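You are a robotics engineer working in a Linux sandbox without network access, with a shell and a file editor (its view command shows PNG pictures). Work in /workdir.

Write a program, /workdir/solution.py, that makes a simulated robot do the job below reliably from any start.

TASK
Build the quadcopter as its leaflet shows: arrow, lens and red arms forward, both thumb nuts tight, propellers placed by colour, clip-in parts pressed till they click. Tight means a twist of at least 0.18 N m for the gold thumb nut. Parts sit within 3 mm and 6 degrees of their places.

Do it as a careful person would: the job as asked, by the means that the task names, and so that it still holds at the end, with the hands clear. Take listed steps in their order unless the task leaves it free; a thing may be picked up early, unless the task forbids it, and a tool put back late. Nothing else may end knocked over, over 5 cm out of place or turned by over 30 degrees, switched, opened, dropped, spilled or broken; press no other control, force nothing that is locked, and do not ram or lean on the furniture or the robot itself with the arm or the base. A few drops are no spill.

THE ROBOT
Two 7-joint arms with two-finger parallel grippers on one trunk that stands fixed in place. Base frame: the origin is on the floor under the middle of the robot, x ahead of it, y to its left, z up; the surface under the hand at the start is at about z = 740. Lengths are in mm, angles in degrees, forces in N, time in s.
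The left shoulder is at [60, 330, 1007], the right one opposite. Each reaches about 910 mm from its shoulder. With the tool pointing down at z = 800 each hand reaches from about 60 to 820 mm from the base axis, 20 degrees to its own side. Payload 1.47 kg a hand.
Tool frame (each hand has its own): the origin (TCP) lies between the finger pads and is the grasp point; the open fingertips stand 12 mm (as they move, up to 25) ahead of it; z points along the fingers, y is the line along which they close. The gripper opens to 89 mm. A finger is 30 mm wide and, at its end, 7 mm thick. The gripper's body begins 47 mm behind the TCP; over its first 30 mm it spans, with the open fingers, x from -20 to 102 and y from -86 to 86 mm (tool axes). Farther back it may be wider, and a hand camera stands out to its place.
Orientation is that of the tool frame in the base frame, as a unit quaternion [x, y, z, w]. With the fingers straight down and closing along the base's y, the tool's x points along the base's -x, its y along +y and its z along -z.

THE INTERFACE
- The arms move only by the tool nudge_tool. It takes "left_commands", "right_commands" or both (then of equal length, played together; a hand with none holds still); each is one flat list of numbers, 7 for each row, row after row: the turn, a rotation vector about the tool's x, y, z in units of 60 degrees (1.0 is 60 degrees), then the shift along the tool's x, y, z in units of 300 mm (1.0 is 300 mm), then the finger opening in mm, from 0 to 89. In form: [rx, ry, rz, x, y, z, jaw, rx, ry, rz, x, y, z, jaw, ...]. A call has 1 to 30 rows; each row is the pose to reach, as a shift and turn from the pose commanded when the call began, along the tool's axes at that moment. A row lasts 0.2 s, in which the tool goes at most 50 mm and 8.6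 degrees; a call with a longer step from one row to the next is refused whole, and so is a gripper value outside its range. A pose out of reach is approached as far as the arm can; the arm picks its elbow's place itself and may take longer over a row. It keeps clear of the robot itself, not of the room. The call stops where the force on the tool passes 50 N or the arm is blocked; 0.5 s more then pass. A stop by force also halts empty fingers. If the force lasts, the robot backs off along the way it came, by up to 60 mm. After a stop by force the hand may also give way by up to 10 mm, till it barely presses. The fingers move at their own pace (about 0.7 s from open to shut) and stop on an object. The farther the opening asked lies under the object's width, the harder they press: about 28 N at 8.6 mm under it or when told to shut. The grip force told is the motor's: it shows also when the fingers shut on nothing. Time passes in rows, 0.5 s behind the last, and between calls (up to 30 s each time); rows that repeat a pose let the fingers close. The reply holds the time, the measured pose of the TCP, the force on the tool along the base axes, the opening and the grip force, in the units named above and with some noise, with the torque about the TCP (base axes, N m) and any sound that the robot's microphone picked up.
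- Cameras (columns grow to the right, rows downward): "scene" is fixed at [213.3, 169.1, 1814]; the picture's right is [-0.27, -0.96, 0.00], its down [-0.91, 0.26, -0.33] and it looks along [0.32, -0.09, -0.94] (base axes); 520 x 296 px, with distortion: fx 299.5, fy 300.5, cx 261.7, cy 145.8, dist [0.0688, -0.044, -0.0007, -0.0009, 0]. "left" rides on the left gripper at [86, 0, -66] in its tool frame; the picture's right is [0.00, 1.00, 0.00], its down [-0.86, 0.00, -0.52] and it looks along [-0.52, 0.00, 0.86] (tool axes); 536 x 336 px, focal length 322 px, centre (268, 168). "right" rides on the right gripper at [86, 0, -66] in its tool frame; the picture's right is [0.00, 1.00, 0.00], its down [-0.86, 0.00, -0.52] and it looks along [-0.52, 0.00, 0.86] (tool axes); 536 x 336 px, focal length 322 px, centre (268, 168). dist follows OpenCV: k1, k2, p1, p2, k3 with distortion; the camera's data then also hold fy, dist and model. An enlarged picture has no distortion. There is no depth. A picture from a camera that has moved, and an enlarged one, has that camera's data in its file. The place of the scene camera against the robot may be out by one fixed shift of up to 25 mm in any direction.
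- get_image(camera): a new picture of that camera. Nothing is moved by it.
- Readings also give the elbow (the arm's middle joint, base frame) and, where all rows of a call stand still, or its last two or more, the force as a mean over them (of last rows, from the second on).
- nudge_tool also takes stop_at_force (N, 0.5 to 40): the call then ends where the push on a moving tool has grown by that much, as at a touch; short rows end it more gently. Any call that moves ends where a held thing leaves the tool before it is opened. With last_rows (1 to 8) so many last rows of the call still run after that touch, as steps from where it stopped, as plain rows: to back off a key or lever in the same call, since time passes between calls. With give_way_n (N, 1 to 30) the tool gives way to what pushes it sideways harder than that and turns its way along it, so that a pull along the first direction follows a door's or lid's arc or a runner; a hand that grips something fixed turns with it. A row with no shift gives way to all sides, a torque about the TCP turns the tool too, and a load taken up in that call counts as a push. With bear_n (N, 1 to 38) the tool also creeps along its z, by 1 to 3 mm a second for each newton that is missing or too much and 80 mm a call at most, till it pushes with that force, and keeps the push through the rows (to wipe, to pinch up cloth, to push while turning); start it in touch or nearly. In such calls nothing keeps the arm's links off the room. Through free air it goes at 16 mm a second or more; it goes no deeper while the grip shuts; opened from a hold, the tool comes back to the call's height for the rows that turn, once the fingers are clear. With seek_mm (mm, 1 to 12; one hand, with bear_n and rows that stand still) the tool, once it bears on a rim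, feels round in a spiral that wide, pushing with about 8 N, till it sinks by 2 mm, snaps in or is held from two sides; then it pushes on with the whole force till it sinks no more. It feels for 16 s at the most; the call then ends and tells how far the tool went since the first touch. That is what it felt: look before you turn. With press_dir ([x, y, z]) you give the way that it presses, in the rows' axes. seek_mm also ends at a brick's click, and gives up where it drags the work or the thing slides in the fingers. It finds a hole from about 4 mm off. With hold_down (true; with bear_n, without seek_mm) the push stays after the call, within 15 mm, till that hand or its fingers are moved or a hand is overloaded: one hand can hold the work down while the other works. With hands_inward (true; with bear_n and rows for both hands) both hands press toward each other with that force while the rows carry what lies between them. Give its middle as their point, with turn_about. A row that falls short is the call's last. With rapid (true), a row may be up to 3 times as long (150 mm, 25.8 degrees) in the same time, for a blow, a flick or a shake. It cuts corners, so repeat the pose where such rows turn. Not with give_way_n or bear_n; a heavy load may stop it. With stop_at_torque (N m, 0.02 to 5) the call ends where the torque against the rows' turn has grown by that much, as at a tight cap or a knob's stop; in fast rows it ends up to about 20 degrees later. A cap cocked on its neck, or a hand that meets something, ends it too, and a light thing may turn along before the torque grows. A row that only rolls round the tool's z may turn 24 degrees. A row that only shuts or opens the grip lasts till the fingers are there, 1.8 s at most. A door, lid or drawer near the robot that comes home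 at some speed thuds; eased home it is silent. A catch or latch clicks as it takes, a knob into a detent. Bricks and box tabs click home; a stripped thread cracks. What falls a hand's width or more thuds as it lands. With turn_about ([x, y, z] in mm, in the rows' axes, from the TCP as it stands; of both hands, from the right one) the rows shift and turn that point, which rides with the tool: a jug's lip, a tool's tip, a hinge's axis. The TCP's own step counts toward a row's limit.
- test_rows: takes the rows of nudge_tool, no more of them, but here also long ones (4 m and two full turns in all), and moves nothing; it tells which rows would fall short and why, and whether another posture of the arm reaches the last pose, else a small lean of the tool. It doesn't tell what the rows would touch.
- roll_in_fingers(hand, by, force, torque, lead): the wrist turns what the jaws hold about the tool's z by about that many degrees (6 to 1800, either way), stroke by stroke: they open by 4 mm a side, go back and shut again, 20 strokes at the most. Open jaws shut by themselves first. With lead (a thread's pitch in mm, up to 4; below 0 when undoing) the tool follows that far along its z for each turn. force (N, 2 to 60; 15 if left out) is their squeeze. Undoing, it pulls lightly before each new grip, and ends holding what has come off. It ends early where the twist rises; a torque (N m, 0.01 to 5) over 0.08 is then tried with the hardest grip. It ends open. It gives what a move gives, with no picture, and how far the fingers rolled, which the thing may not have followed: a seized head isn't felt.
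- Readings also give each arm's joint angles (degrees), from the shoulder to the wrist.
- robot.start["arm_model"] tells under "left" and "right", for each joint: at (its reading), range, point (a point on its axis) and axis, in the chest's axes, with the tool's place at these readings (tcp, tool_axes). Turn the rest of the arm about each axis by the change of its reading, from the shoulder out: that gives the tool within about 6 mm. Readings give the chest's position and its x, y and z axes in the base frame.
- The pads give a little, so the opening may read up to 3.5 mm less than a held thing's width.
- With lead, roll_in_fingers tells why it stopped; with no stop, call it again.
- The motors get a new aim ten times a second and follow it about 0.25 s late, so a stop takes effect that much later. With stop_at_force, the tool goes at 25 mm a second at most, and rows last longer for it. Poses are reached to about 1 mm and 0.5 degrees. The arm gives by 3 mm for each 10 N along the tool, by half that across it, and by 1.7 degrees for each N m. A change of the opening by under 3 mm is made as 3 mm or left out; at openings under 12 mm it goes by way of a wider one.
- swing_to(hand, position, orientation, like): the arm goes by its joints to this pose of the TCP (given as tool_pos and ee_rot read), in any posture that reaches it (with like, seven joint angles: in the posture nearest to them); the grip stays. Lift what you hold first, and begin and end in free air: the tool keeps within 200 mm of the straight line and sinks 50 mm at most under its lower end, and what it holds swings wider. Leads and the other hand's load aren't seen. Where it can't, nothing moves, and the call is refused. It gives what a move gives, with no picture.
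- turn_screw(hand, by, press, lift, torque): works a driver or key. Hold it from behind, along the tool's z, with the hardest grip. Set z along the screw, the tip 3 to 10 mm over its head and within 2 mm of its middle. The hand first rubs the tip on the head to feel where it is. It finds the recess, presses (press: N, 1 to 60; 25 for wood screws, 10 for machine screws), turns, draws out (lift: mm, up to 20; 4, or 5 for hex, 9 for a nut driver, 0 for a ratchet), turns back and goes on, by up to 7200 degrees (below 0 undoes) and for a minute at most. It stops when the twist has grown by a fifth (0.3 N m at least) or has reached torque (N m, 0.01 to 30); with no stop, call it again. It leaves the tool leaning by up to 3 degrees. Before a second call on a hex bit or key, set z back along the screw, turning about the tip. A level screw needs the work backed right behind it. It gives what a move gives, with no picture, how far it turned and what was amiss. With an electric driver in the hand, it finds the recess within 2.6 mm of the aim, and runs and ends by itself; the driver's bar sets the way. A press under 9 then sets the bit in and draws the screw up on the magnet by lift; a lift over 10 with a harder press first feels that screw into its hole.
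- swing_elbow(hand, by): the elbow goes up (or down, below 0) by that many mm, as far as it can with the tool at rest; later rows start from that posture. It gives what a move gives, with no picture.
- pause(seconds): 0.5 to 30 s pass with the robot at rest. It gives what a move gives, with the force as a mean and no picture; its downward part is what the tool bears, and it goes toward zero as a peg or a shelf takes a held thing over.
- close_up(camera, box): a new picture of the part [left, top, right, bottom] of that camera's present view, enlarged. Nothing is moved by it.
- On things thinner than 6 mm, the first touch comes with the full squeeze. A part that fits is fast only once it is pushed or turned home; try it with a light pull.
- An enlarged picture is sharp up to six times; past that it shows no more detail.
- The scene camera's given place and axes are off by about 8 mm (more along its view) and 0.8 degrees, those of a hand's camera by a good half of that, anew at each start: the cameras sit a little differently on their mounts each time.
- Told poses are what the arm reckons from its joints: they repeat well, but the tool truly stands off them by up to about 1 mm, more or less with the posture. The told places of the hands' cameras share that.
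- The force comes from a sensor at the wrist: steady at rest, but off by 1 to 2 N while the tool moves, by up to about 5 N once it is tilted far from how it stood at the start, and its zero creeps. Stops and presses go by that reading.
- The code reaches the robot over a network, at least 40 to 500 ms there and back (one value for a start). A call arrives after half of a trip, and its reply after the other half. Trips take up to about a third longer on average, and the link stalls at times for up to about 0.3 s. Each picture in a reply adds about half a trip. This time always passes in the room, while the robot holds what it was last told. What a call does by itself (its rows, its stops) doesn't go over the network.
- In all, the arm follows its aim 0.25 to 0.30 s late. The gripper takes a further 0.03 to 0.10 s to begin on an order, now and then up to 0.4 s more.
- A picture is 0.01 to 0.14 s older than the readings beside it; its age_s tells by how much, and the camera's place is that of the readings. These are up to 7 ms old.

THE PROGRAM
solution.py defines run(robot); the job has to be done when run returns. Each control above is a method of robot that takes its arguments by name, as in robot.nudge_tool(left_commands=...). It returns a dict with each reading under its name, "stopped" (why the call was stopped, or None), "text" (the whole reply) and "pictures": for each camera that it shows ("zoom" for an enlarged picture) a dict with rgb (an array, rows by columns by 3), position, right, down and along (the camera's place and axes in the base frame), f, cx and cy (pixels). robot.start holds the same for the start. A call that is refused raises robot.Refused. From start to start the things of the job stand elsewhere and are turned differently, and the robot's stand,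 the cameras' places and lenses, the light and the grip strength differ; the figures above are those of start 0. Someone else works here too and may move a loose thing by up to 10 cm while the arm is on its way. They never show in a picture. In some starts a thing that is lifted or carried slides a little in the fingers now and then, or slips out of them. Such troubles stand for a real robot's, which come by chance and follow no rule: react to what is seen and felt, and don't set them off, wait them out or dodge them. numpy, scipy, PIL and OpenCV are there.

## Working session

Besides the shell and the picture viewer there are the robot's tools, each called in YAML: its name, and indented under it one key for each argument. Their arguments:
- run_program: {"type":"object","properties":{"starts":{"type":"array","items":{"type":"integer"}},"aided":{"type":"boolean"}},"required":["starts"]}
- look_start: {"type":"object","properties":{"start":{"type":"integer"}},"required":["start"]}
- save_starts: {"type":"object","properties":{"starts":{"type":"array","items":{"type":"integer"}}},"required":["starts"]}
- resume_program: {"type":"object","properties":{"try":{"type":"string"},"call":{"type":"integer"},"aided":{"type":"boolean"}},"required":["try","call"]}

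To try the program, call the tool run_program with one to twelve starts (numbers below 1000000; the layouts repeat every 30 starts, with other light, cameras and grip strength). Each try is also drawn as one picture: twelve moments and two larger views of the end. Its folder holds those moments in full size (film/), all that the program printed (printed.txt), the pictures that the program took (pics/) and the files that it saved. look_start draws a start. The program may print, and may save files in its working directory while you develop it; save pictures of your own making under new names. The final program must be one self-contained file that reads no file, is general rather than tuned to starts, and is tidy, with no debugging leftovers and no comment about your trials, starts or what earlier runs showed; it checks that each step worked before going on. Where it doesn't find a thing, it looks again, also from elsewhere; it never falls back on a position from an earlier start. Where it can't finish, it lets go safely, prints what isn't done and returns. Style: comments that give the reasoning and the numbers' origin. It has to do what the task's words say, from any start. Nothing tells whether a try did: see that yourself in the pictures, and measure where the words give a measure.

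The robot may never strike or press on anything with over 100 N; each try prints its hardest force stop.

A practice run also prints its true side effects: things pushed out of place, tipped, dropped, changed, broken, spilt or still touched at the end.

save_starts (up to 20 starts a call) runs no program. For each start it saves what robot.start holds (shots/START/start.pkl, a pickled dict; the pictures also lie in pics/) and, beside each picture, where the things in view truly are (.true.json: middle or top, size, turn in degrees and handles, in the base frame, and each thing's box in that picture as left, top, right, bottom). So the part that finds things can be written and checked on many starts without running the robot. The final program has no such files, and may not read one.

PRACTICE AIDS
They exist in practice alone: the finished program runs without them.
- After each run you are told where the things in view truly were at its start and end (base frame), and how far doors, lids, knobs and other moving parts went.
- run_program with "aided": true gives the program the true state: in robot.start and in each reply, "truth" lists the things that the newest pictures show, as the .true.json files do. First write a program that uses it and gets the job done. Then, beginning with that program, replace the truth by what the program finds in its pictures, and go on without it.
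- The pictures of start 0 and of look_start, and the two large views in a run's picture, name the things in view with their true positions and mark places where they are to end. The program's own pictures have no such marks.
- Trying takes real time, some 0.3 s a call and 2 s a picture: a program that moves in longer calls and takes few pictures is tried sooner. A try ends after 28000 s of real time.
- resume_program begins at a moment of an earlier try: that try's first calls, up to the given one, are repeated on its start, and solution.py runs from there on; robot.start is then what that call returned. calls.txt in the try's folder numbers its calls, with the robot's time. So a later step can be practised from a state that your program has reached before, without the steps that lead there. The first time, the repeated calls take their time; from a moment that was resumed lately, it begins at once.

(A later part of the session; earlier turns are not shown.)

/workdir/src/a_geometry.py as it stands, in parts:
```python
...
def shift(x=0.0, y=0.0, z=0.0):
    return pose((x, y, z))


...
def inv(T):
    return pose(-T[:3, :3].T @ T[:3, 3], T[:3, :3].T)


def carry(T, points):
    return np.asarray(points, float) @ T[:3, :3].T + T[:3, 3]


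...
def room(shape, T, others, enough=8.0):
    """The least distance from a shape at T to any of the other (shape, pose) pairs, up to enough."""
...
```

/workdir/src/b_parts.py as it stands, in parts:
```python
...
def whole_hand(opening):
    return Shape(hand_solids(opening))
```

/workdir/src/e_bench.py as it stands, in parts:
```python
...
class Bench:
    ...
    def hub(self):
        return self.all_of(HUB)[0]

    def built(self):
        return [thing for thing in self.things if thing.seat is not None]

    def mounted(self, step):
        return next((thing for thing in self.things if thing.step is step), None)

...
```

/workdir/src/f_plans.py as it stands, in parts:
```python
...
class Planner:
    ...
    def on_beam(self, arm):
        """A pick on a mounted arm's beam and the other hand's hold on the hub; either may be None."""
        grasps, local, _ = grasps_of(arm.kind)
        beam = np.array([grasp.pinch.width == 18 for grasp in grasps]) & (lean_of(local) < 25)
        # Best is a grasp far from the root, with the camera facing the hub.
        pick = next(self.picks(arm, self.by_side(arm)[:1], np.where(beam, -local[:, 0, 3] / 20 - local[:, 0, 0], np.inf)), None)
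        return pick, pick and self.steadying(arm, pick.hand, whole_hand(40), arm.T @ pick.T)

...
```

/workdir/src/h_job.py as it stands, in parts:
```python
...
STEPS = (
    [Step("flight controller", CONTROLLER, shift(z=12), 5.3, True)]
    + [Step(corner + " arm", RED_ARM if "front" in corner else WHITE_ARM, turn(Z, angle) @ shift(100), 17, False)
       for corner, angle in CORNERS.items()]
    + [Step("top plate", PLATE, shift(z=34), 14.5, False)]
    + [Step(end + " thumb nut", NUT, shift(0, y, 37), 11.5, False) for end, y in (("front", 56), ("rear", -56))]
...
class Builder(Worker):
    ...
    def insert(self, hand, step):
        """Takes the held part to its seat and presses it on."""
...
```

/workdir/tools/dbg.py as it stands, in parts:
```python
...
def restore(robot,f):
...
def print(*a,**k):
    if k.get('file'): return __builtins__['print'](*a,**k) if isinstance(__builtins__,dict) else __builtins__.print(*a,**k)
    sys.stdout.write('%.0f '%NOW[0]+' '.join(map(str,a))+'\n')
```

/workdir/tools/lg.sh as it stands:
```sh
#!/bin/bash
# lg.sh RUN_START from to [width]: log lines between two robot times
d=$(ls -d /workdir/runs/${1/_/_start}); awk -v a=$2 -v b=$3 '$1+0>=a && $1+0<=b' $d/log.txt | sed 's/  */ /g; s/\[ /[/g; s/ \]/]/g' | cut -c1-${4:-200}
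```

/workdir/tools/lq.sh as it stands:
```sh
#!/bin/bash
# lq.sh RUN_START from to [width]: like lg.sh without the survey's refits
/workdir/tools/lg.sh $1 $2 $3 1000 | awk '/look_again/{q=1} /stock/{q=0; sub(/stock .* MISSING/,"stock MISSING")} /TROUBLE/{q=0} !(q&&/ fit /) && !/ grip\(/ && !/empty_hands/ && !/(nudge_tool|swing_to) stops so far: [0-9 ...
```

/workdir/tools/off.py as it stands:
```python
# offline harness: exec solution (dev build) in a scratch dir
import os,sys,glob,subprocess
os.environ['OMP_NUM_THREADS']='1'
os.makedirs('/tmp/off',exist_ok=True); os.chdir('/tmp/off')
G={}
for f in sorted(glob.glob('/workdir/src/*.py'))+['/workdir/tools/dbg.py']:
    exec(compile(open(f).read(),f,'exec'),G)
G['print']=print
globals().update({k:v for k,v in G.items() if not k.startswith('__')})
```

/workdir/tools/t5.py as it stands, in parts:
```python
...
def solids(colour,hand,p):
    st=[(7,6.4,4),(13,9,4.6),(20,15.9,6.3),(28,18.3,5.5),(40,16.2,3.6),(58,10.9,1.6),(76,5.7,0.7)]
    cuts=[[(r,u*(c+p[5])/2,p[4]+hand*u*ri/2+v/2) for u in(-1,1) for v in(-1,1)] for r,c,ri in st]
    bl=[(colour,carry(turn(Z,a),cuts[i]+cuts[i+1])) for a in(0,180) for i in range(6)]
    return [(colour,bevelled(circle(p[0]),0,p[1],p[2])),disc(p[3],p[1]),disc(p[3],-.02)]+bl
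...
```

```bash
cd /workdir && bash tools/lq.sh 030_190 1160 1250 220; echo; bash tools/lq.sh 030_190 1490 1545 220 | grep -v ' fit '; echo; bash tools/lq.sh 030_201 1120 1195 220
```

```text
1162 fit green propeller [126] 0.13/26 d[0.5 0.3 -0.3] r[0.2 0.3 0.9] 
1162 fit quad [126] 0.73/136 d[0.3 0.9 0.2] r[-0. 0. 1.3] 
1162 fit white arm [126] 0.82/289 d[-0. -0.2 -0.] r[0.1 -0. -0.1] 
1173 #592 nudge_tool heard: snap F [-1.2 -2. 14.1] open 16.0
1173 PUSH 15.3:0 1.5:0 1.4:2 1.1:6 1.0:8 0.9:10 0.7:14 -0.2:14 CLICK [-0.8 -2.1 13.8]
1177 straighten() #595
1184 fit quad [127, 128] 0.68/1469 d[1.5 1.1 0.9] r[-0.2 0. -0.9] 
1184 fit red arm [127, 128] 0.68/406 d[-1.2 0.4 0.4] r[0.1 -0.2 0.] 
1184 fit red arm [127, 128] 0.80/469 d[-0.4 -0.2 0.1] r[0. -0.1 -0.4] 
1184 fit white arm [127, 128] 0.85/486 d[0.7 -0.8 -0.1] r[0. 0.1 -0.5] 
1184 fit white arm [127, 128] 0.77/445 d[-0.4 -0.4 0.1] r[0. -0.1 -0.1] 
1184 ARMS [array([-1.1, 3.3, 0.7]), array([-0.3, 1.8, 0.3]), array([-0.3, -1.9, -0.6]), array([-0.5, -0.7, 0.1])]
1184 on_beam(red arm@[266.9 -129.6 740.6] y-134 t0) -> (Pick(right w18 mid[16. 0. 27.] lean0 inpart0 roll2 spare8 cost1.1), Pick(left w38 mid[0. -84. 10.3] lean37 inpart38 roll-65 spare6 cost-1.1)) 
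1194 fit hub plate [129] 0.40/4 d[-0.4 0.2 -0.] r[-0. -0. -0.] 
1199 TROUBLE the fingers didn't close on the hub plate as they should in grip 
1201 look_again() #609
1222 stock MISSING []
1222 straighten() #623
1231 fit quad [136, 137] 0.64/1591 d[-0.8 0.1 1.5] r[-0.1 -0.1 -0.] 
1231 fit red arm [136, 137] 0.67/407 d[-0.4 -0.1 0.1] r[0. -0.1 -0.1] 
1231 fit red arm [136, 137] 0.80/377 d[-0.5 -0.3 0.1] r[-0. -0.1 -0.1] 
1231 fit white arm [136, 137] 0.81/474 d[-0.1 0. -0.1] r[-0. 0. -0.] 
1231 fit white arm [136, 137] 0.85/327 d[-0.1 0.2 -0.] r[0. 0. 0.1] 
1231 ARMS [array([-1.6, 3.1, 0.8]), array([-0.8, 1.4, 0.5]), array([-0.4, -1.9, -0.7]), array([-0.6, -0.4, 0.1])]
1231 on_beam(red arm@[267.3 -129. 741.6] y-134 t0) -> (Pick(right w18 mid[16. 0. 27.] lean0 inpart0 roll2 spare8 cost1.1), Pick(left w38 mid[0. -84. 10.3] lean37 inpart38 roll-65 spare6 cost-1.0)) 
1240 fit hub plate [138] 0.40/4 d[-0.4 0.3 0.] r[-0. -0. -0.] 
1246 TROUBLE the fingers didn't close on the hub plate as they should in grip 
1249 look_again() #637

1510 stock MISSING []
1510 straighten() #791
1519 ARMS [array([-1.4, 3.3, 1.4]), array([-0.4, 1.5, 1.1]), array([-0.2, -1.9, -1.2]), array([-0.4, -0.1, 0.1])]
1519 on_beam(red arm@[267.2 -129.1 741.5] y-134 t1) -> (Pick(right w18 mid[16. 0. 27.] lean1 inpart0 roll2 spare8 cost1.1), Pick(left w38 mid[0. -84. 10.3] lean37 inpart38 roll-65 spare6 cost-1.0)) 
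1536 TROUBLE the fingers didn't close on the hub plate as they should in grip 

1125 #567 nudge_tool heard: snap F [-2.1 -1. 16.9] open 16.0
1125 PUSH 14.6:0 1.1:1 1.0:2 0.7:5 0.6:7 0.5:9 0.5:11 0.4:13 0.0:16 -0.8:16 CLICK [-3. -1. 16.5]
1129 straighten() #570
1137 fit quad [124, 125] 0.66/1490 d[-0.5 -0.2 0.6] r[0. 0.2 0.5] 
1137 fit red arm [124, 125] 0.76/456 d[-0.3 -0.4 0.7] r[0.1 -0.4 0.2] 
1137 fit red arm [124, 125] 0.72/419 d[0.2 -0.6 0.1] r[-0. -0.1 -0.6] 
1137 fit white arm [124, 125] 0.75/430 d[-0.1 0.4 -0.1] r[0. 0. 0.3] 
1137 fit white arm [124, 125] 0.74/428 d[0.1 -0.7 0.1] r[0. -0.1 -0.3] 
1137 ARMS [array([-0.9, -2.2, 0.7]), array([-0.9, -2.3, 0.]), array([-0.6, 0.3, -0.1]), array([-0.2, -0.9, 0.])]
1137 on_beam(red arm@[508.1 66.4 740.4] y44 t0) -> (Pick(left w18 mid[16. 0. 27.] lean0 inpart0 roll73 spare8 cost-0.4), Pick(right w38 mid[0. -84. 10.3] lean38 inpart38 roll78 spare6 cost-1.0)) 
1149 fit hub plate [126] 0.54/6 d[0.6 -0.2 -0.2] r[0. 0. 0.2] 
1155 TROUBLE the fingers didn't close on the hub plate as they should in grip 
1157 look_again() #585
1177 stock MISSING []
1177 straighten() #599
1187 fit quad [133, 134] 0.65/1569 d[-0.5 0.3 0.6] r[0. 0.3 -0.4] 
1187 fit red arm [133, 134] 0.73/430 d[-0.2 0.1 0.5] r[0. -0.3 0.2] 
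1187 fit red arm [133, 134] 0.75/380 d[-0.5 0.3 0.2] r[-0. -0.1 0.2] 
1187 fit white arm [133, 134] 0.72/416 d[0.1 0.3 -0.2] r[-0. 0.1 0.] 
1187 fit white arm [133, 134] 0.83/394 d[0. 0.1 -0.] r[0. -0. 0.] 
1187 ARMS [array([-1. , -2. , 1.5]), array([-1.3, -1.8, 0.3]), array([-0.6, 0.5, -0.3]), array([-0.2, -0.7, -0.])]
```

```bash
cd /workdir && cat src/d_motion.py
```

```text
# ---------------------------------------------------------------------------
# The arms
# ---------------------------------------------------------------------------
TABLE = 740.0
BENCH_EDGE, WALL = 200.0, 975.0  # the least x of the bench top's near edge, and of the wall behind it
DOWN = pose(R=np.diag([1.0, -1, -1]))  # fingers down, the camera on the side of +x


class Trouble(Exception):
    """A step went wrong in a way that a fresh look and another try may mend."""


def tool_at(p, yaw, along=-Z):
    """A tool pose: first set fingers down with the camera toward yaw, then leaned to point along."""
    return pose(p) @ swing(-Z, along) @ turn(Z, yaw) @ DOWN


def yaw_of(T):
    return heading((swing(T[:3, 2], -Z) @ T)[:3, 0])


def wrist_of(T):
    """The wrist's place for one or many tool poses."""
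    return T[..., :3, 3] - 250 * T[..., :3, 2]


class Linkage:
    """An arm's joints, for telling beforehand which poses it reaches and in what posture."""

    def __init__(self, model, chest):
        self.at, self.range = np.array(model["at"]), np.array(model["range"])
        self.points, self.axes = carry(chest, model["point"]), unit(model["axis"]) @ chest[:3, :3].T
        self.tool = chest @ pose(model["tcp"], Rotation.from_matrix(np.array(model["tool_axes"]).T).as_matrix())
        self.shoulder, self.sense = self.points[0], np.sign(self.axes[0, 2])

    def forward(self, joints):
        """The tool's pose, and its turn and shift for a radian of each joint."""
        R, p, axes, points = np.eye(3), np.zeros(3), [], []
        for angle, point, axis in zip(np.radians(joints - self.at), self.points, self.axes):
            axes.append(R @ axis)
            points.append(R @ point + p)
            R = R @ cv2.Rodrigues(axis * angle)[0]
            p = points[-1] - R @ point
        T = pose(p, R) @ self.tool
        return T, np.hstack([axes, np.cross(axes, T[:3, 3] - np.array(points))]).T

    def roll(self, T):
        """Nearly the last joint's angle: how far the camera is turned from facing away from the shoulder."""
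        return wrap(yaw_of(T) - self.bearing(T))

    def bearing(self, T):
        return heading(wrist_of(T) - self.shoulder)

    def span(self, T):
        """How far out from the shoulder the wrist stands."""
        return norm((wrist_of(T) - self.shoulder)[:2])

    def posture(self, T):
        """Joint angles that reach T with the elbow up and some room to spare, or None."""
        wrist, girdle = wrist_of(T), abs(self.shoulder[1])
        # 725 mm are upper arm, forearm and the wrist's offset, all in line; 165 mm keep the wrist off the shoulders.
        if norm(wrist - self.shoulder) > 725 or norm(wrist - (self.shoulder[0], np.clip(wrist[1], -girdle, girdle), self.shoulder[2])) < 165:
            return None
        wish = np.array([self.sense * self.bearing(T), 20, 0, 100, 0, 80, -self.sense * self.roll(T)])
        freedom = np.array([3, 10, 1, 10, 2, 10, 10.0])  # the third and fifth joints are to stay near 0
        joints, scale = wish.copy(), np.r_[np.full(3, 200.0), np.ones(3)]
        for step in range(25):
            now, J = self.forward(joints)
            miss = scale * np.r_[twist(T @ inv(now))[:3], T[:3, 3] - now[:3, 3]]
            if norm(miss) < 0.5:
                spare = np.minimum(joints - self.range[:, 0], self.range[:, 1] - joints).min()
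                # The arm is straight when the fourth joint is at about 23 degrees.
                return joints if spare > 6 and joints[3] > 30 else None
            J = scale[:, None] * J * freedom
            back = np.radians(wish - joints) / freedom * (0.3 if step < 8 else 0)
            move = np.degrees(freedom * (back + J.T @ np.linalg.solve(J @ J.T + 400 * np.eye(6), miss - J @ back)))
            joints += move * min(1, 30 / np.abs(move).max())
        return None


class Hand:
    """One arm with its camera, and the latest readings of both."""

    def __init__(self, rig, name):
        self.rig, self.name = rig, name
        start = rig.robot.start
        self.side = 1 if name == "left" else -1
        self.arm = Linkage(start["arm_model"][name], pose(start["chest position"], np.array(start["chest axes"]).T))
        self.shoulder, self.roll = self.arm.shoulder, self.arm.roll
        self.correction, self.grey = np.eye(4), np.full(3, 135.0)
        self.bias = np.zeros(3)
        self.note(start)
        # The readings of the TCP stand off the told place of the camera by a fixed shift.
        self.bias = np.array(start["pictures"][name]["position"]) - (self.tool @ LENS)[:3, 3]
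        self.note(start)
        self.jaw, self.load, self.parked = 89.0, None, False

    def note(self, reply):
        turned = Rotation.from_quat(reply[self.name + "_ee_rot"]).as_matrix()
        self.tool = pose(np.array(reply[self.name + "_tool_pos"]) + self.bias, turned)
        self.force = np.array(reply[self.name + "_ft_force"])
        self.opening = reply[self.name + "_opening"]
        self.joints = np.array(reply[self.name + "_joint angles"])

    def line(self, A, B, mm=48.0, degrees=8.3):
        """Poses from A to B. The wrist rolls the way that doesn't pass its end stop."""
        lean = [twist(swing(-Z, T[:3, 2]))[:3] for T in (A, B)]
        spin = wrap(yaw_of(B) - yaw_of(A))
        if abs(spin) > 25:
            spin = self.roll(B) - self.roll(A) + wrap(self.arm.bearing(B) - self.arm.bearing(A))
        count = int(max(norm(B[:3, 3] - A[:3, 3]) / mm, np.hypot(spin, np.degrees(norm(lean[1] - lean[0]))) / degrees)) + 1
        while True:
            poses = [untwist(np.r_[lean[0] + (lean[1] - lean[0]) * s, A[:3, 3] + (B[:3, 3] - A[:3, 3]) * s])
                     @ turn(Z, yaw_of(A) + spin * s) @ DOWN for s in np.linspace(0, 1, count + 1)]
            if all(gap(a, b)[1] <= degrees for a, b in zip(poses, poses[1:])):
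                return poses[1:]
            count += 1

    def rows(self, poses, jaw=None):
        steps = [twist(inv(self.tool) @ T) for T in poses]
        return [float(x) for v in steps for x in (*np.degrees(v[:3]) / 60, *v[3:] / 300, self.jaw if jaw is None else jaw)]

    def nudge(self, poses, **options):
        return self.rig.call("nudge_tool", **{self.name + "_commands": self.rows(poses)}, **options)

    def follow(self, goals, mm=48.0, **options):
        """Goes through the goals in straight lines; ends early where the robot stops a call."""
        poses = [T for A, B in zip([self.tool] + goals, goals) for T in self.line(A, B, mm)]
        while True:
            # A call's rows are counted from its first pose, so it can't hold half a turn.
            count = next((i for i, T in enumerate(poses[:30]) if gap(self.tool, T)[1] > 165), 30)
            reply, poses = self.nudge(poses[:count], **options), poses[count:]
            if reply["stopped"] or not poses:
                return reply

    def swing_to(self, T, joints):
        quaternion = Rotation.from_matrix(T[:3, :3]).as_quat()
        return self.rig.call("swing_to", hand=self.name, position=(T[:3, 3] - self.bias).tolist(),
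                             orientation=quaternion.tolist(), like=joints.tolist())

    def set_jaw(self, jaw):
        self.jaw = float(np.clip(jaw, 0, 89))
        return self.nudge([self.tool])

    def picture(self, points=None, margin=10):
        """A picture, enlarged round these points if they leave room for that."""
        size = self.rig.size
        box = None
        if points is not None:
            local = carry(inv(self.tool @ LENS @ self.correction), points)
            pixels = local[:, :2] / local[:, 2:] * self.rig.focal[self.name] + size / 2
            pad = margin * self.rig.focal[self.name] / local[:, 2].min()
            low, high = np.maximum(pixels.min(0) - pad, 0), np.minimum(pixels.max(0) + pad, size)
            half = max(((high - low) / size).max(), 1 / 5) * size / 2
            middle = np.clip((low + high) / 2, half, size - half)
            if half[0] < 0.45 * size[0]:
                box = [int(v) for v in (*(middle - half), *(middle + half))]
        if box:
            data = self.rig.call("close_up", camera=self.name, box=box)["pictures"]["zoom"]
        else:
            data = self.rig.call("get_image", camera=self.name)["pictures"][self.name]
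        picture = Picture(data, self.correction, self.grey)
        picture.hands = [(fingers(round(self.opening)), picture.tool)]
        return picture


def viewpoint(target, distance, yaw, pitch):
    """The tool pose whose camera faces the target from that far, pitch degrees off straight down."""
    along = carry(turn(Z, yaw) @ turn(Y, pitch), -Z)
    T = turn(Z, yaw) @ turn(Y, pitch - angle_between(LENS[:3, 2], Z)) @ DOWN
    return pose(np.asarray(target) - along * distance - carry(T, LENS[:3, 3])) @ T


class Rig:
    """The robot with its two hands."""

    def __init__(self, robot):
        self.robot, self.time = robot, 0.0
        self.clicks = 0  # how many clips hold: one snaps as it takes, and pops if it comes out again
        pictures = robot.start["pictures"]
        self.size = np.array(pictures["left"]["rgb"].shape[1::-1])
        self.focal = {name: pictures[name]["f"] for name in ("left", "right")}
        self.hands = self.left, self.right = Hand(self, "left"), Hand(self, "right")

    def other(self, hand):
        return self.right if hand is self.left else self.left

    def call(self, control, **arguments):
        reply = getattr(self.robot, control)(**arguments)
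        for line in reply["text"].splitlines():
            if line.startswith("heard"):
                self.clicks += line.count("snap") - line.count("pop")
        if "left_tool_pos" in reply:
            self.time = reply["time"]
            for hand in self.hands:
                hand.note(reply)
        return reply


def calibrate(pictures, kind, T):
    """Finds how the camera truly sits on its mount from several pictures of one still thing.

    Each picture gives the thing's pose before the camera; only the right correction makes them
    all agree on one pose in the room. Returns the correction, that pose, and how many pictures served.
    """
    correction = np.eye(4)
    mount = stiffness(0.6, (4, 4, 6))  # the stated errors of a hand's camera
    for reaches in ((8, 5, 3, 1.5), (2, 1), (1, 0.7)):
        views = []
        for picture in pictures:
            picture.camera = picture.told @ correction
            fit = fit_pose(kind.shape, T, [picture], stiffness(5, 15), reaches)
            if fit.share < 0.6:
                # Until the correction is known, the thing may show 20 mm from where it is expected.
                found = recognise(kind, [picture], T[:3, 3], 40, TABLE, cover(picture, picture.hands, 10), [Z])
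                found = found and fit_pose(kind.shape, found.T, [picture], stiffness(5, 15), (6, 3, 1.5, 1))
                fit = found if found and found.merit > fit.merit else fit
            if fit.share > 0.35:
                # The arm's own reckoning is off by some 0.4 mm and 0.07 degrees from pose to pose.
                spread = np.linalg.inv(fit.information + stiffness(5, 15)) + np.linalg.inv(stiffness(0.07, 0.4))
                views.append((picture.told, inv(picture.camera) @ fit.T, np.linalg.cholesky(np.linalg.inv(spread)).T))

        def misfit(v):
            moved, place = untwist(v[:6]), T @ untwist(v[6:])
            flat = np.r_[place[:2, 2] / np.radians(0.15), (place[2, 3] - TABLE) / 1.5]
            return np.concatenate([root @ twist(inv(told @ moved @ seen) @ place) for told, seen, root in views]
                                  + [np.sqrt(mount) @ v[:6], flat])

        result = least_squares(misfit, np.r_[twist(correction), np.zeros(6)], loss="soft_l1", f_scale=2, x_scale="jac")
        correction, T = untwist(result.x[:6]), T @ untwist(result.x[6:])
    for picture in pictures:
        picture.camera = picture.told @ correction
    return correction, T, len(views)
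```

```bash
cd /workdir && sed -n '598,610p' runs/030_start190/calls.txt | cut -c1-250; grep -n "1194\|1199" runs/030_start190/log.txt | cut -c1-250; python3 tools/vf.py 030_190 129:hub 138:hub 127:quad 128:quad; grep -h "on_beam\|ANGLE" runs/0[23]*/log.txt | cut -c1-260 | tail -40
```

```text
598 1184.4 s swing_to
599 1184.5 s get_image
600 1188.4 s swing_to
601 1189.4 s nudge_tool
602 1192.4 s swing_to
603 1193.6 s nudge_tool
604 1193.7 s close_up
605 1196.8 s nudge_tool
606 1197.6 s nudge_tool
607 1199.2 s nudge_tool
608 1200.2 s nudge_tool
609 1201.3 s nudge_tool
610 1203.8 s swing_to
339:1194   fit hub plate [129] 0.40/4 d[-0.4  0.2 -0. ] r[-0. -0. -0.] 
340:1199   TROUBLE the fingers didn't close on the hub plate as they should in grip 
341:1199 empty_hands() #607
1221  ANGLE 0.07775989807934221 [-1.9  0.1  0.4]
1237  on_beam(red arm@[404.5 -24.8 738.4] y48 t0) -> (Pick(left w18 mid[16.  0. 27.] lean0 inpart0 roll92 spare8 cost-0.4), None) 
1252  ANGLE 1.140090810955376 [-0.2 -0.7 -0.8]
1253  ANGLE 1.164437362451789 [-1.  -0.7  0.6]
1254  ANGLE 1.2211114662358256 [-0.9  1.2 -0.4]
1255  ANGLE 1.2459116107953125 [-1.8  1.6 -0.5]
1271  on_beam(red arm@[400.1 -22.2 739.3] y52 t0) -> (Pick(left w18 mid[16.  0. 27.] lean0 inpart0 roll96 spare8 cost-0.4), None) 
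1286  ANGLE 1.4529936278377322 [-0.6 -0.7 -0.3]
1287  ANGLE 1.2899737555418322 [0.  0.8 0.3]
1288  ANGLE 1.2057490252491756 [-1.8  0.4  0.6]
1289  ANGLE 1.1720077666260298 [-2.2  0.1 -0.1]
1294  on_beam(red arm@[258.9 -47.7 739.8] y147 t0) -> (Pick(left w18 mid[16.  0. 27.] lean0 inpart0 roll-150 spare8 cost-0.3), None) 
1308  ANGLE 1.6311916042511627 [-0.5 -0.5 -0.4]
1310  ANGLE 0.18948750493665073 [-1.4  0.3  0.1]
1353  on_beam(red arm@[469.5 171.  740.1] y44 t0) -> (Pick(left w18 mid[16.  0. 27.] lean0 inpart0 roll63 spare8 cost-0.5), None) 
1366  ANGLE 2.5570572851249405 [ 2.1 -0.7  0.2]
1367  ANGLE 2.507638360465457 [ 0.1 -0.6  1.5]
1369  ANGLE 2.1557110233337453 [ 0.6 -0.7 -0.1]
1370  ANGLE 1.9424220553135931 [ 0.1 -0.2 -0.2]
1376  on_beam(red arm@[322.7 156.4 740.1] y143 t0) -> (Pick(left w18 mid[16.  0. 27.] lean7 inpart8 roll-4 spare8 cost1.1), None) 
1388  ANGLE 2.492865020190112 [ 1.5 -1.3  0. ]
1389  ANGLE 0.8423681969147406 [-0.1 -0.6  0.3]
1390  ANGLE 0.5614132630685515 [-0.1 -2.1 -0.1]
1391  ANGLE 0.4103616230286184 [ 0.5 -3.1 -0.1]
1404  on_beam(red arm@[459.6 180.  740.5] y54 t0) -> (Pick(left w18 mid[16.  0. 27.] lean0 inpart0 roll72 spare8 cost-0.5), None) 
1416  ANGLE 2.180757768025113 [ 1.9 -0.7  0.1]
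1417  ANGLE 2.607196429420504 [ 1.6 -1.9  0. ]
1419  ANGLE 2.1783261122862654 [-0.6 -0.9  1.2]
1420  ANGLE 1.9880168985180504 [-1.1  0.2  0.6]
1436  on_beam(red arm@[452.1 185.  740.1] y62 t0) -> (Pick(left w18 mid[16.  0. 27.] lean0 inpart0 roll80 spare8 cost-0.5), None) 
1448  ANGLE 2.067692391828486 [ 1.5 -0.7  0.6]
1449  ANGLE 2.557020660736488 [0.4 0.8 0.7]
1450  ANGLE 2.412451318288994 [-0.1 -1.1  1.1]
1452  ANGLE 2.251992951562693 [-0.2 -0.2  0.6]
1174  on_beam(white arm@[409.7  69.6 738.2] y44 t0) -> (Pick(left w18 mid[16.  0. 27.] lean0 inpart0 roll78 spare8 cost-0.5), Pick(right w38 mid[ 0.  86.  10.3] lean15 inpart15 roll58 spare6 cost-1.7)) 
1198  ANGLE 1.079671505612553 [0.3 1.3 0. ]
1199  ANGLE 1.8540662291730328 [1.1 1.6 0.2]
1201  ANGLE 1.2490820458408614 [0.7 1.5 0.3]
1202  ANGLE -0.006506332841353008 [-0.1  2.1  0.7]
1137  on_beam(red arm@[508.1  66.4 740.4] y44 t0) -> (Pick(left w18 mid[16.  0. 27.] lean0 inpart0 roll73 spare8 cost-0.4), Pick(right w38 mid[  0.  -84.   10.3] lean38 inpart38 roll78 spare6 cost-1.0)) 
```

View /workdir/view/m.png

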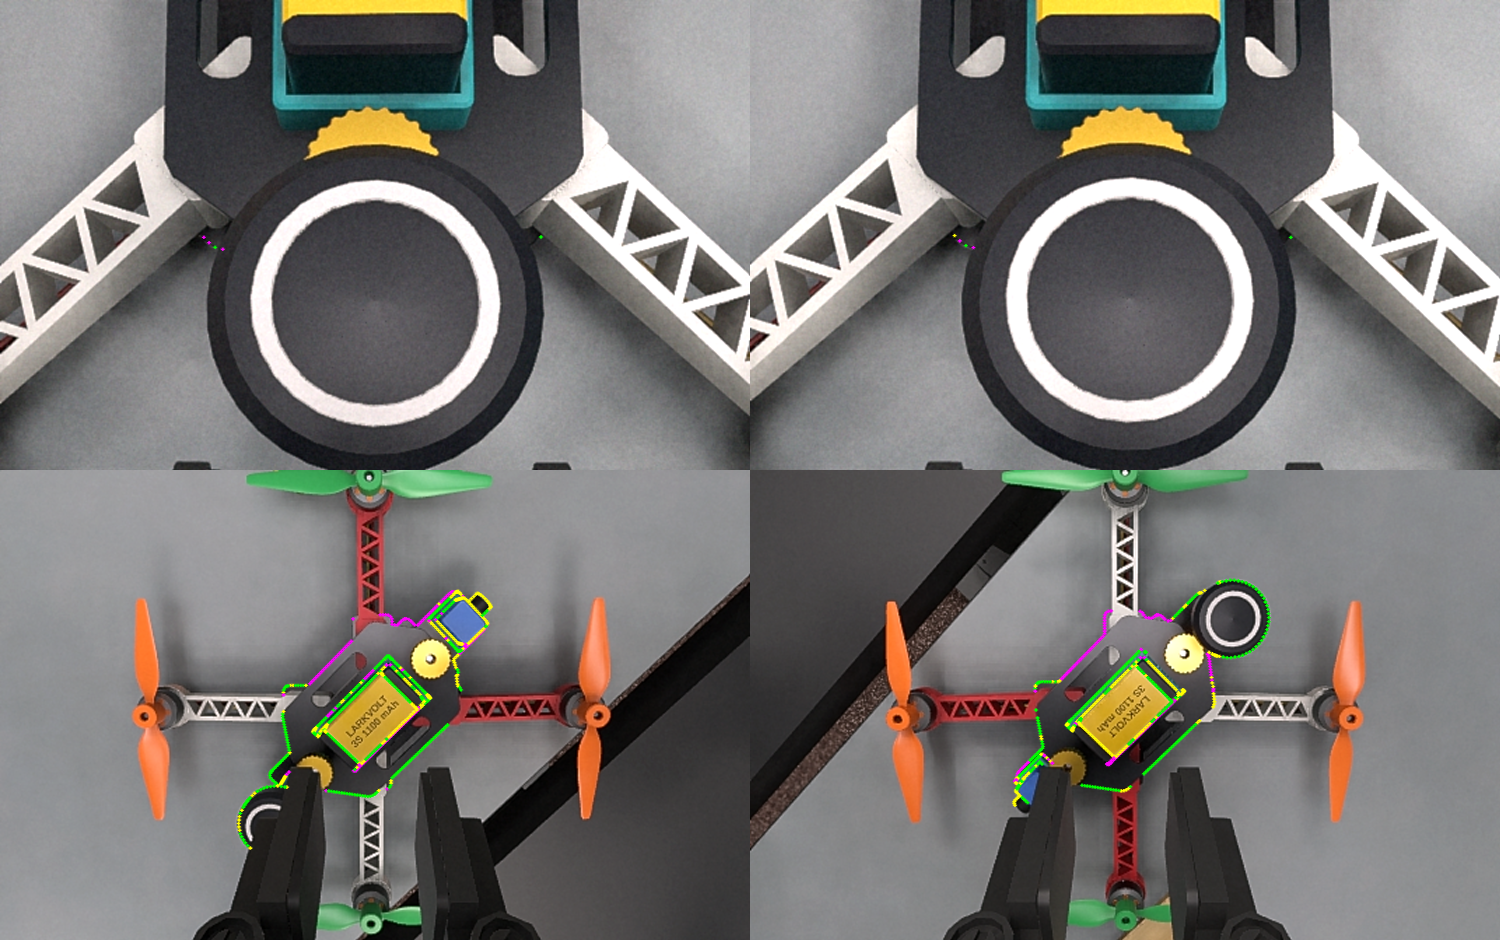

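```bash
cd /workdir && sed -n 183,217p src/b_parts.py; cat > /tmp/t1.py <<'EOF'
import sys; sys.path.insert(0,'/workdir/tools')
from fg import *
run='/workdir/runs/030_start190'; b=restore(None,run+'/s_look_609.pkl'); bench=b.bench
arm=bench.mounted(STEPS[1]); pick,hold=b.planner.on_beam(arm); T=bench.hub.T@hold.T
m=bench.mounted(STEPS[9])
P=carry(inv(T)@m.T,m.kind.shape.solids[2][1]); print(P.min(0),P.max(0))
for back in (0,10,20,30,40,55):
    print(back,[(t.kind.name,round(room(whole_hand(50),T@shift(z=-back),[t.body],20),1)) for t in bench.built() if room(whole_hand(50),T@shift(z=-back),[t.body],20)<12])
EOF
python3 /tmp/t1.py
```

```text
def tip_reach(opening):
    """How far the fingertips stand ahead of the TCP; felt by touching the bench."""
    return float(np.interp(opening, [0, 20, 35, 50, 70, 89], [24.6, 25, 24.3, 22.5, 18.2, 12]))


def finger_solids(opening):
    """Pad, its backing and the links of both fingers."""
    tip, half = tip_reach(opening), opening / 2
    elbow = np.interp(opening, [0, 20, 89], [56, 62, 88]), np.interp(opening, [0, 20, 89], [-38, -42, -68])
    solids = []
    for s in (-1, 1):
        solids += [prism(rectangle(30, 7, 0, s * (half + 3.5)), tip - 40, tip),
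                   prism(rectangle(18, 6.5, 0, s * (half + 10.2)), tip - 40, tip - 8),
                   prism(rectangle(30, 17, 0, s * (half + 8.5)), tip - 54, tip - 39),
                   [(x, s * y, z) for x in (-11, 11) for y, z in (
                       (half + 17, tip - 42), (half + 5, tip - 50), elbow, (50, -88))]]
    return [("black", solid) for solid in solids]


def hand_solids(opening):
    """The fingers, the gripper's body with its plug, the camera on its stalk, and the wrist."""
    body = level(rectangle(44, 106), -46) + level(rectangle(76, 100), -155)
    stalk = prism(rectangle(36, 30, 88), -92, -50) + level(rectangle(10, 12, 35), -140)
    return finger_solids(opening) + [("body", solid) for solid in (
        body, stalk, prism(rectangle(30, 32, -42), -118, -82), prism(circle(100, sides=8), -290, -155))]


@functools.lru_cache(maxsize=None)
def fingers(opening):
    return Shape(finger_solids(opening))


@functools.lru_cache(maxsize=None)
def whole_hand(opening):
    return Shape(hand_solids(opening))
[ 24.7 -21.7 -55.8] [ 65.4  21.7 -20.6]
0 [('hub plate', 6.1), ('top plate', 10.8), ('GPS mast', 2.5), ('orange propeller', 2.4), ('green propeller', 2.3)]
10 [('hub plate', 6.1), ('top plate', 11.1), ('GPS mast', 6.5), ('orange propeller', 4.2), ('green propeller', 3.8)]
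20 [('hub plate', 10.7), ('GPS mast', 10.8), ('orange propeller', 8.8), ('green propeller', 8.8)]
30 [('orange propeller', 11.6), ('green propeller', 11.1)]
40 [('orange propeller', 11.6), ('green propeller', 11.6)]
55 []
```

```bash
cd /workdir && bash tools/lq.sh 030_193 285 420 200; echo; bash tools/lq.sh 030_195 90 200 200
```

```text
 288 PUSH 22.6:0 5.3:1 5.0:2 4.9:5 4.8:7 4.4:8 2.9:8 2.0:8 1.1:9 1.0:11 [-1.7 2.8 10.7]
 294 fit quad [48] 0.65/444 d[0.4 0.2 0.6] r[0. 0. 0.2] 
 294 fit white arm [48] 0.93/324 d[0.3 -0.3 -0.1] r[0.2 0.6 -0.] 
 294 mount(top plate) #188
 294 locate(top plate@[773.5 442.2 751.6] y-20 t11, left) #188
 302 fit top plate [49, 50] 0.92/1441 d[1.2 -0.5 1.9] r[0.5 0.5 -0.] 
 302 take(Pick(left w41 mid[0. 0. 9.] lean3 inpart8 roll60 spare8 cost2.0), [2]) #192
 306 fit top plate [51] 0.73/599 d[0.5 0.3 -0.1] r[-0. -0.3 -0.] 
 306 fit top plate [49, 50, 51] 0.82/1964 d[-0.4 -0.2 0.1] r[-0.1 0.3 -0.1] 
 314 fit top plate [52] 0.91/534 d[-0.1 0.2 -0.4] r[0.1 -0.1 -0.2] 
 314 insert(left, top plate) #200
 319 fit top plate [53] 0.88/486 d[0. 0. 0.] r[-0.1 -0.2 0.1] 
 319 fit quad [53] 0.32/17 d[0.5 -0.5 0.1] r[-0. 0. -0.1] 
 319 fit hub plate [53] 0.28/15 d[0.2 -0.3 0.] r[0. 0. -0.] 
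 319 TROUBLE the quadcopter isn't where it was in insert 
 320 put_down(left, [390. 220. 739.6] y-120 t0) #204
 329 look_again() #209
 348 stock MISSING []
 348 mount(top plate) #223
 348 locate(top plate@[390.5 219.8 740.7] y-120 t0, left) #223
 356 fit top plate [60, 61] 0.89/1395 d[0.4 -0.2 1.] r[-0.5 -0.1 -0.] 
 356 take(Pick(left w41 mid[0. 0. 9.] lean0 inpart0 roll-12 spare8 cost0.9), [2]) #228
 359 fit top plate [62] 0.90/704 d[-0.2 0. -0.2] r[-0.1 0.2 0.] 
 359 fit top plate [60, 61, 62] 0.90/2109 d[0.1 0. 0.2] r[0.1 -0.1 0.] 
 365 TROUBLE the fingers didn't close on the top plate as they should in grip 
 366 look_again() #235
 384 stock MISSING []
 384 mount(top plate) #248
 384 locate(top plate@[355.9 180.2 741.9] y66 t1, right) #248
 392 fit top plate [69, 70] 0.96/1460 d[0.2 -0.7 -1.6] r[-0.4 1.4 0.2] 
 392 take(Pick(right w41 mid[0. 0. 9.] lean0 inpart0 roll-83 spare8 cost1.4), [2]) #252
 396 fit top plate [71] 0.96/762 d[-0.1 -0.3 0.3] r[0. -0.1 0.] 
 396 fit top plate [69, 70, 71] 0.96/2215 d[0.1 0.2 -0.4] r[0.1 0.1 -0.] 
 403 fit top plate [72] 0.94/522 d[0. -0.6 -0.2] r[-0.3 -0.1 0.2] 
 403 insert(right, top plate) #260
 408 fit top plate [73] 0.83/425 d[0. -0. 0.] r[-0. -0.1 -0.] 
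 408 fit quad [73] 0.52/35 d[0.4 0.1 0.1] r[0. 0. 0.] 
 408 fit hub plate [73] 0.55/37 d[0.3 0. 0.] r[0. 0. -0.] 
 415 PUSH 19.2:0 -0.2:1 -0.4:3 -0.5:8 -0.5:11 [-2.9 -1.8 11.]
 420 fit quad [74] 0.87/728 d[0.2 0.2 -0.3] r[-0.1 0.1 0.] 
 420 fit top plate [74] 0.92/651 d[0. 0. -0.] r[0.1 -0.1 -0.1] 
 420 mount(front thumb nut) #273
 420 locate(thumb nut@[709.5 -226.8 748.2] y1 t2, right) #273

 101 fit red arm [17, 18] 0.92/910 d[-0. 1.5 0.8] r[1.8 0.3 0.2] 
 101 any_pick(red arm@[395.7 242.2 735.2] y-117 t5) -> Pick(left w18 mid[-16. 0. 27.] lean5 inpart0 roll71 spare8 cost0.7) 
 101 take(Pick(left w18 mid[-16. 0. 27.] lean5 inpart0 roll71 spare8 cost0.7), [2]) #39
 104 fit red arm [19] 0.90/402 d[-0.5 -0.2 0.1] r[-0. 0. -0.1] 
 104 fit red arm [17, 18, 19] 0.92/1313 d[0.4 0.1 -0.3] r[0. 0. 0.1] 
 112 fit red arm [20] 0.98/145 d[-0.2 -0.1 -0.1] r[0.1 -0.2 -0.3] 
 112 put_down(left, [388.1 380. 739.6] y180 t0) #47
 122 take(Pick(left w80 mid[0. 0. 10.3] lean0 inpart0 roll-67 spare8 cost1.8), [0]) #52
 128 fit hub plate [21] 0.85/812 d[-0.2 -0.3 -0.3] r[0.1 0.1 0.1] 
 136 fit hub plate [22] 0.97/398 d[-0. -0. -0.] r[-0.4 0.2 -0.2] 
 136 put_down(left, [400. 100. 739.6] y0 t0) #61
 138 #62 swing_to stopped (left hand): the held thing left the tool; the commanded pose is now the measured one F [0.8 0.3 0.6] open 2.0
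 138 TROUBLE the hub plate has turned over between the fingers in put_down 
 138 put_down(left, [692.2 98.8 739.6] y60 t0) #62
 141 TROUBLE the hub plate slipped out of the fingers in put_down 
 141 look_again() #63
 159 stock MISSING []
 159 settle_hub() #76
 159 site() -> [400. 100. 739.6] y0 t0 
 159 take(Pick(right w80 mid[0. 0. 10.3] lean0 inpart0 roll28 spare8 cost1.9), [0]) #76
 167 fit hub plate [29] 0.77/680 d[0.2 0.9 0.7] r[-0.1 0.1 0.2] 
 175 fit hub plate [30] 0.88/455 d[-0.4 0. -0.1] r[0.1 0.1 0.2] 
 175 put_down(right, [400. 100. 739.6] y0 t0) #84
 187 fit quad [31] 0.79/978 d[0.3 -0.4 -0.] r[0.1 -0. -0.1] 
 187 mount(flight controller) #92
 187 locate(flight controller@[870.7 -357.5 737.5] y-63 t0, right) #92
 194 fit flight controller [32, 33] 0.92/315 d[0.1 -1.5 3.1] r[-1. 0.7 -0.5] 
 194 recognise flight controller ('0.93/346', '[869.3 -358. 740.7] y-63 t2')
 194 relay(flight controller@[869.3 -358. 740.7] y-63 t2) -> Pick(right w32 mid[0. 0. 11.] lean29 inpart30 roll34 spare8 cost2.5) 
 194 take(Pick(right w32 mid[0. 0. 11.] lean29 inpart30 roll34 spare8 cost2.5), [2]) #96
 198 fit flight controller [34] 1.00/189 d[-0.3 0.2 -0.3] r[0.2 -0.7 0.1] 
 198 fit flight controller [32, 33, 34] 0.89/499 d[0. -0.1 0.6] r[-0.3 0.2 -0.2] 
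```

```bash
cd /workdir && grep "fit quad" runs/030_start195/log.txt | awk '{s=$0; sub(/.*r\[/,"",s); gsub(/\]/,"",s); n=split(s,a," "); if (a[n]>1.5||a[n]<-1.5) print}' | cut -c1-150; bash tools/lq.sh 030_195 1025 1135 200
```

```text
1367  fit quad [150] 0.78/117 d[0.6 0.1 0.1] r[ 0.  -0.   1.8] 
1369  fit quad [151] 0.74/113 d[ 0.6 -1.2  0.2] r[ 0.  -0.   2.3] 
1370  fit quad [152] 0.74/114 d[ 0.8 -1.   0.2] r[ 0.  -0.   2.1] 
1372  fit quad [153] 0.75/115 d[ 1.  -0.8  0.1] r[ 0.  -0.   1.7] 
1417  fit quad [161] 0.75/114 d[ 0.9 -0.3  0.1] r[0. 0. 2.] 
1419  fit quad [162] 0.77/120 d[ 0.6 -0.1  0.1] r[0.  0.  2.2] 
1420  fit quad [163] 0.76/118 d[ 1.2 -1.7  0.1] r[0.  0.  1.9] 
1422  fit quad [164] 0.75/116 d[ 1.3 -1.1  0. ] r[0.  0.  2.1] 
1449  fit quad [168] 0.77/120 d[ 0.6 -0.7  0.2] r[ 0.  -0.   2.1] 
1450  fit quad [169] 0.76/118 d[ 0.7 -0.5  0.2] r[ 0.  -0.   2.1] 
1452  fit quad [170] 0.73/115 d[ 0.9 -1.7  0.2] r[ 0.  -0.   2.3] 
1453  fit quad [171] 0.79/123 d[ 1.  -0.8  0.1] r[ 0.  -0.   2.1] 
1025 fit nose camera [101, 102] 0.79/201 d[0.1 0.8 -1.1] r[0.3 -0.4 -0.3] 
1025 recognise nose camera ('0.79/202', '[801.9 -259.1 739.6] y-120 t1')
1025 take(Pick(right w26 mid[0. 0. 21.] lean7 inpart8 roll-37 spare8 cost1.3), [2]) #444
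1031 fit nose camera [103] 0.98/125 d[-0.2 0. 0.5] r[0.1 0. 0.6] 
1031 fit nose camera [101, 102, 103] 0.85/327 d[0. -0.2 -0.3] r[-0.3 0. -0.5] 
1039 #451 nudge_tool heard: thud | stopped in row 3 (right hand): the held thing left the tool; the commanded pose is now the measured one F [-0.6 -0.9 0.8] open 0.0
1039 TROUBLE the nose camera slipped out of the fingers in take 
1039 look_again() #451
1040 #452 swing_to stopped (right hand): the held thing left the tool; the commanded pose is now the measured one F [-0.8 -1.1 0.5] open 0.0
1040 TROUBLE the right arm was stopped on its way in look_again 
1040 look_again() #452
1062 stock MISSING []
1062 mount(nose camera) #466
1062 locate(nose camera@[756.1 -262.8 740.2] y-119 t0, right) #466
1068 fit nose camera [110, 111] 0.97/255 d[0. 1. 0.5] r[0.6 -0.1 -0.3] 
1068 recognise nose camera ('0.96/255', '[757. -263.3 740.8] y-119 t1')
1068 take(Pick(right w26 mid[0. 0. 21.] lean1 inpart0 roll-35 spare8 cost0.8), [2]) #470
1072 fit nose camera [112] 1.00/131 d[-0.1 0. -0.4] r[-0.6 0.2 0.1] 
1072 fit nose camera [110, 111, 112] 0.95/375 d[0.1 -0. 0.2] r[0.5 -0.3 -0.1] 
1080 fit nose camera [113] 0.73/68 d[-0.4 -0.2 -0.3] r[-0.4 0.3 0.2] 
1080 insert(right, nose camera) #478
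1082 #479 swing_to heard: thud | stopped (right hand): the held thing left the tool; the commanded pose is now the measured one F [1.7 -4.2 -0.3] open 0.0
1082 TROUBLE the nose camera slipped out of the fingers in insert 
1082 look_again() #479
1107 stock MISSING []
1107 mount(nose camera) #493
1107 locate(nose camera@[522.6 131.8 740.8] y-28 t1, right) #493
1114 fit nose camera [120, 121] 0.90/238 d[0.8 -0.2 -1.6] r[0.1 -0.6 -0.1] 
1114 recognise nose camera ('0.90/237', '[523.2 131.3 739.2] y-28 t1')
1114 take(Pick(right w26 mid[0. 0. 21.] lean1 inpart0 roll17 spare8 cost0.7), [2]) #497
1117 fit nose camera [122] 0.96/127 d[-0.4 0.2 0.4] r[-0.6 0.5 -0.1] 
1117 fit nose camera [120, 121, 122] 0.93/368 d[0.3 -0.2 -0.4] r[0.3 -0.4 0.3] 
1125 fit nose camera [123] 0.96/89 d[-0.4 -0. 0.4] r[-0.1 0.3 0.2] 
1125 insert(right, nose camera) #505
1128 fit nose camera [124] 0.60/55 d[-0.2 0.5 -0.3] r[1.1 0.2 -0.1] 
1128 fit quad [124] 0.75/276 d[0. -0.1 -0.6] r[-0.1 -0. -0.2] 
1128 fit hub plate [124] 0.79/247 d[0.2 -0.1 -0.] r[-0. -0. 0.1] 
```

```bash
cd /workdir && bash tools/lq.sh 030_197 925 1010 200; echo;  bash tools/lq.sh 030_199 222 275 200; echo; bash tools/lq.sh 030_199 850 935 200; echo; bash tools/lq.sh 030_200 880 960 200
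```

```text
 932 fit battery [86] 0.83/170 d[0.1 -0.6 0.3] r[-0.3 -0.7 0.4] 
 932 insert(left, battery) #341
 936 fit battery [87] 0.93/135 d[-0. -0.3 0.3] r[-0.2 -0.1 0.1] 
 936 fit quad [87] 0.85/299 d[0. -0.4 -0.3] r[0. -0. -0.] 
 936 fit top plate [87] 0.93/277 d[0. -0.1 -0.1] r[-0.1 0. -0.] 
 951 #355 nudge_tool heard: snap F [-1.5 -0.1 7.7] open 34.0
 951 PUSH 16.1:0 10.4:0 9.7:2 8.6:4 8.3:5 6.5:5 6.1:7 5.6:9 4.9:11 4.6:13 0.8:8 CLICK [-1.4 0.6 8.2]
 956 mount(GPS mast) #358
 956 locate(GPS mast@[639.7 -389.6 761.2] y-126 t88, right) #358
 967 fit GPS mast [88, 89] 0.85/395 d[2.8 1.4 0.5] r[0.6 -2.6 0.4] 
 967 recognise GPS mast ('0.88/407', '[641.1 -390. 763.9] y140 t91')
 967 relay(GPS mast@[641.1 -390. 763.9] y55 t91) -> Pick(right w44 mid[0. 0. 76.3] lean29 inpart120 roll65 spare8 cost1.4) 
 967 take(Pick(right w44 mid[0. 0. 76.3] lean29 inpart120 roll65 spare8 cost1.4), [2]) #363
 971 fit GPS mast [90] 0.05/13 d[0.3 1.1 -0.5] r[-0.2 0.1 0.] 
 971 TROUBLE the GPS mast no longer lies as it did in grip 
 973 look_again() #367
 997 stock MISSING []
 997 mount(GPS mast) #381
 997 locate(GPS mast@[558.9 -447.7 743.9] y-143 t75, right) #381
1008 fit GPS mast [97, 98] 0.80/342 d[0.7 -0.2 1.] r[-0.1 -0.2 -2.1] 
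1008 recognise GPS mast ('0.80/340', '[559.4 -447.2 744.8] y-153 t76')
1008 take(Pick(right w44 mid[0. 0. 76.3] lean31 inpart45 roll-144 spare8 cost3.6), [2]) #385

 225 PUSH 21.7:0 0.1:1 0.1:3 -0.0:7 -0.0:8 -0.0:12 [-1.3 2.4 12.1]
 231 fit quad [36] 0.53/457 d[-0.1 0. -0.] r[-0. 0. -0.] 
 231 fit red arm [36] 0.87/314 d[-0.3 0.1 0.8] r[0.1 0.6 -0.1] 
 231 mount(rear left arm) #132
 231 locate(white arm@[514.7 312.9 746.6] y86 t3, left) #132
 237 fit white arm [37, 38] 0.88/718 d[-2.8 -0.4 0.1] r[0.5 3.3 -0.6] 
 237 take(Pick(left w18 mid[-16. 0. 27.] lean1 inpart0 roll90 spare8 cost0.8), [2]) #136
 240 fit white arm [39] 0.04/16 d[0.3 0.3 -0.1] r[-0. 0.5 0.1] 
 240 TROUBLE the white arm no longer lies as it did in grip 
 241 look_again() #140
 259 stock MISSING []
 259 mount(rear left arm) #153
 259 locate(white arm@[541.9 297.2 747.8] y92 t1, left) #153
 270 fit white arm [46, 47] 0.86/789 d[-0.7 -0.4 -1.4] r[1.3 0.7 0.1] 
 270 take(Pick(left w18 mid[-16. 0. 27.] lean1 inpart0 roll-82 spare8 cost0.8), [2]) #158
 275 fit white arm [48] 0.90/387 d[-0.9 0.1 0.7] r[-0.5 -0.1 -0.2] 
 275 fit white arm [46, 47, 48] 0.84/1135 d[1.2 0. -1.1] r[0.3 -0.3 -0.] 

 851 fit battery [84] 0.71/104 d[0.1 -0.6 0.2] r[-0.3 -0.1 -0.3] 
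 851 fit quad [84] 0.79/296 d[-0. 0.9 -0.8] r[0.1 -0.1 0.3] 
 851 fit top plate [84] 0.96/280 d[0.1 0.1 -0.1] r[0. 0.1 0.1] 
 864 #350 nudge_tool heard: snap F [-0.9 -1.7 9.6] open 33.8
 864 PUSH 17.1:0 10.3:1 10.0:2 8.9:4 6.9:5 6.6:6 6.0:9 5.5:11 4.9:13 4.4:15 1.0:11 CLICK [-1.3 -1.2 10.6]
 869 mount(GPS mast) #353
 869 locate(GPS mast@[856.8 -630.3 761.2] y-179 t91, right) #353
 884 fit GPS mast [85, 86] 0.09/38 d[-5.1 -4.7 -4.2] r[-0.4 -0.5 -0.2] 
 884 recognise GPS mast ('0.25/107', '[733.7 -639.2 762.1] y159 t83')
 884 TROUBLE the GPS mast isn't where it was seen in locate 
 884 look_again() #358
 908 stock MISSING []
 908 mount(GPS mast) #372
 908 locate(GPS mast@[900.7 -397.1 741.2] y25 t79, right) #372
 919 fit GPS mast [93, 94] 0.85/412 d[2.7 0. 2.9] r[-1. 3.7 -4.2] 
 919 recognise GPS mast ('0.86/415', '[898.6 -398.1 744.3] y11 t75')
 919 take(Pick(right w44 mid[0. 0. 76.3] lean53 inpart23 roll42 spare8 cost2.7), [2]) #377
 927 fit GPS mast [95] 0.95/188 d[-0.3 0.1 -0.2] r[0.2 0.3 -0.1] 
 927 fit GPS mast [93, 94, 95] 0.87/603 d[0.3 -0.1 0.1] r[-0.1 -0.2 -0.9] 
 935 fit GPS mast [96] 0.79/145 d[-0.2 -0.9 -0.5] r[-0.5 0.3 -0.] 
 935 insert(right, GPS mast) #386

 884 mount(battery) #369
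 884 locate(battery@[902.3 -346.9 742.6] y24 t1, right) #369
 895 fit battery [96, 97] 0.76/443 d[1.7 0.1 -2.4] r[0.6 -1.4 0.6] 
 895 recognise battery ('0.76/443', '[903.8 -346.1 740.1] y25 t0')
 895 relay(battery@[903.8 -346.1 740.1] y25 t0) -> Pick(right w68 mid[0. 0. 17.] lean38 inpart38 roll32 spare8 cost2.9) 
 895 take(Pick(right w68 mid[0. 0. 17.] lean38 inpart38 roll32 spare8 cost2.9), [2]) #374
 902 fit battery [98] 0.93/193 d[0.5 -0.2 -0.1] r[0. 0.5 -0.4] 
 902 fit battery [96, 97, 98] 0.80/632 d[-0.3 -0. -0.1] r[-0.2 0.4 -0.1] 
 909 TROUBLE the fingers didn't close on the battery as they should in grip 
 910 look_again() #382
 929 stock MISSING []
 929 mount(battery) #396
 929 locate(battery@[904. -346.3 739.9] y24 t0, right) #396
 944 fit battery [105, 106] 0.70/417 d[-0.1 0.2 -0.4] r[0.2 -1.3 0.3] 
 944 recognise battery ('0.70/417', '[903.9 -346.2 739.5] y24 t1')
 944 relay(battery@[903.9 -346.2 739.5] y24 t1) -> Pick(right w68 mid[0. 0. 17.] lean61 inpart60 roll35 spare8 cost3.8) 
 944 take(Pick(right w68 mid[0. 0. 17.] lean61 inpart60 roll35 spare8 cost3.8), [2]) #401
 948 fit battery [107] 0.78/229 d[0. -0.2 -0.1] r[-0.1 1.4 -0.3] 
 948 fit battery [105, 106, 107] 0.72/642 d[0.2 -0. -0.2] r[-0.1 -0.8 0.] 
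 956 fit battery [108] 0.61/145 d[0.3 0.2 0.2] r[0.1 0.4 0.1] 
 956 put_down(right, [410. -220. 739.] y90 t0) #409
```

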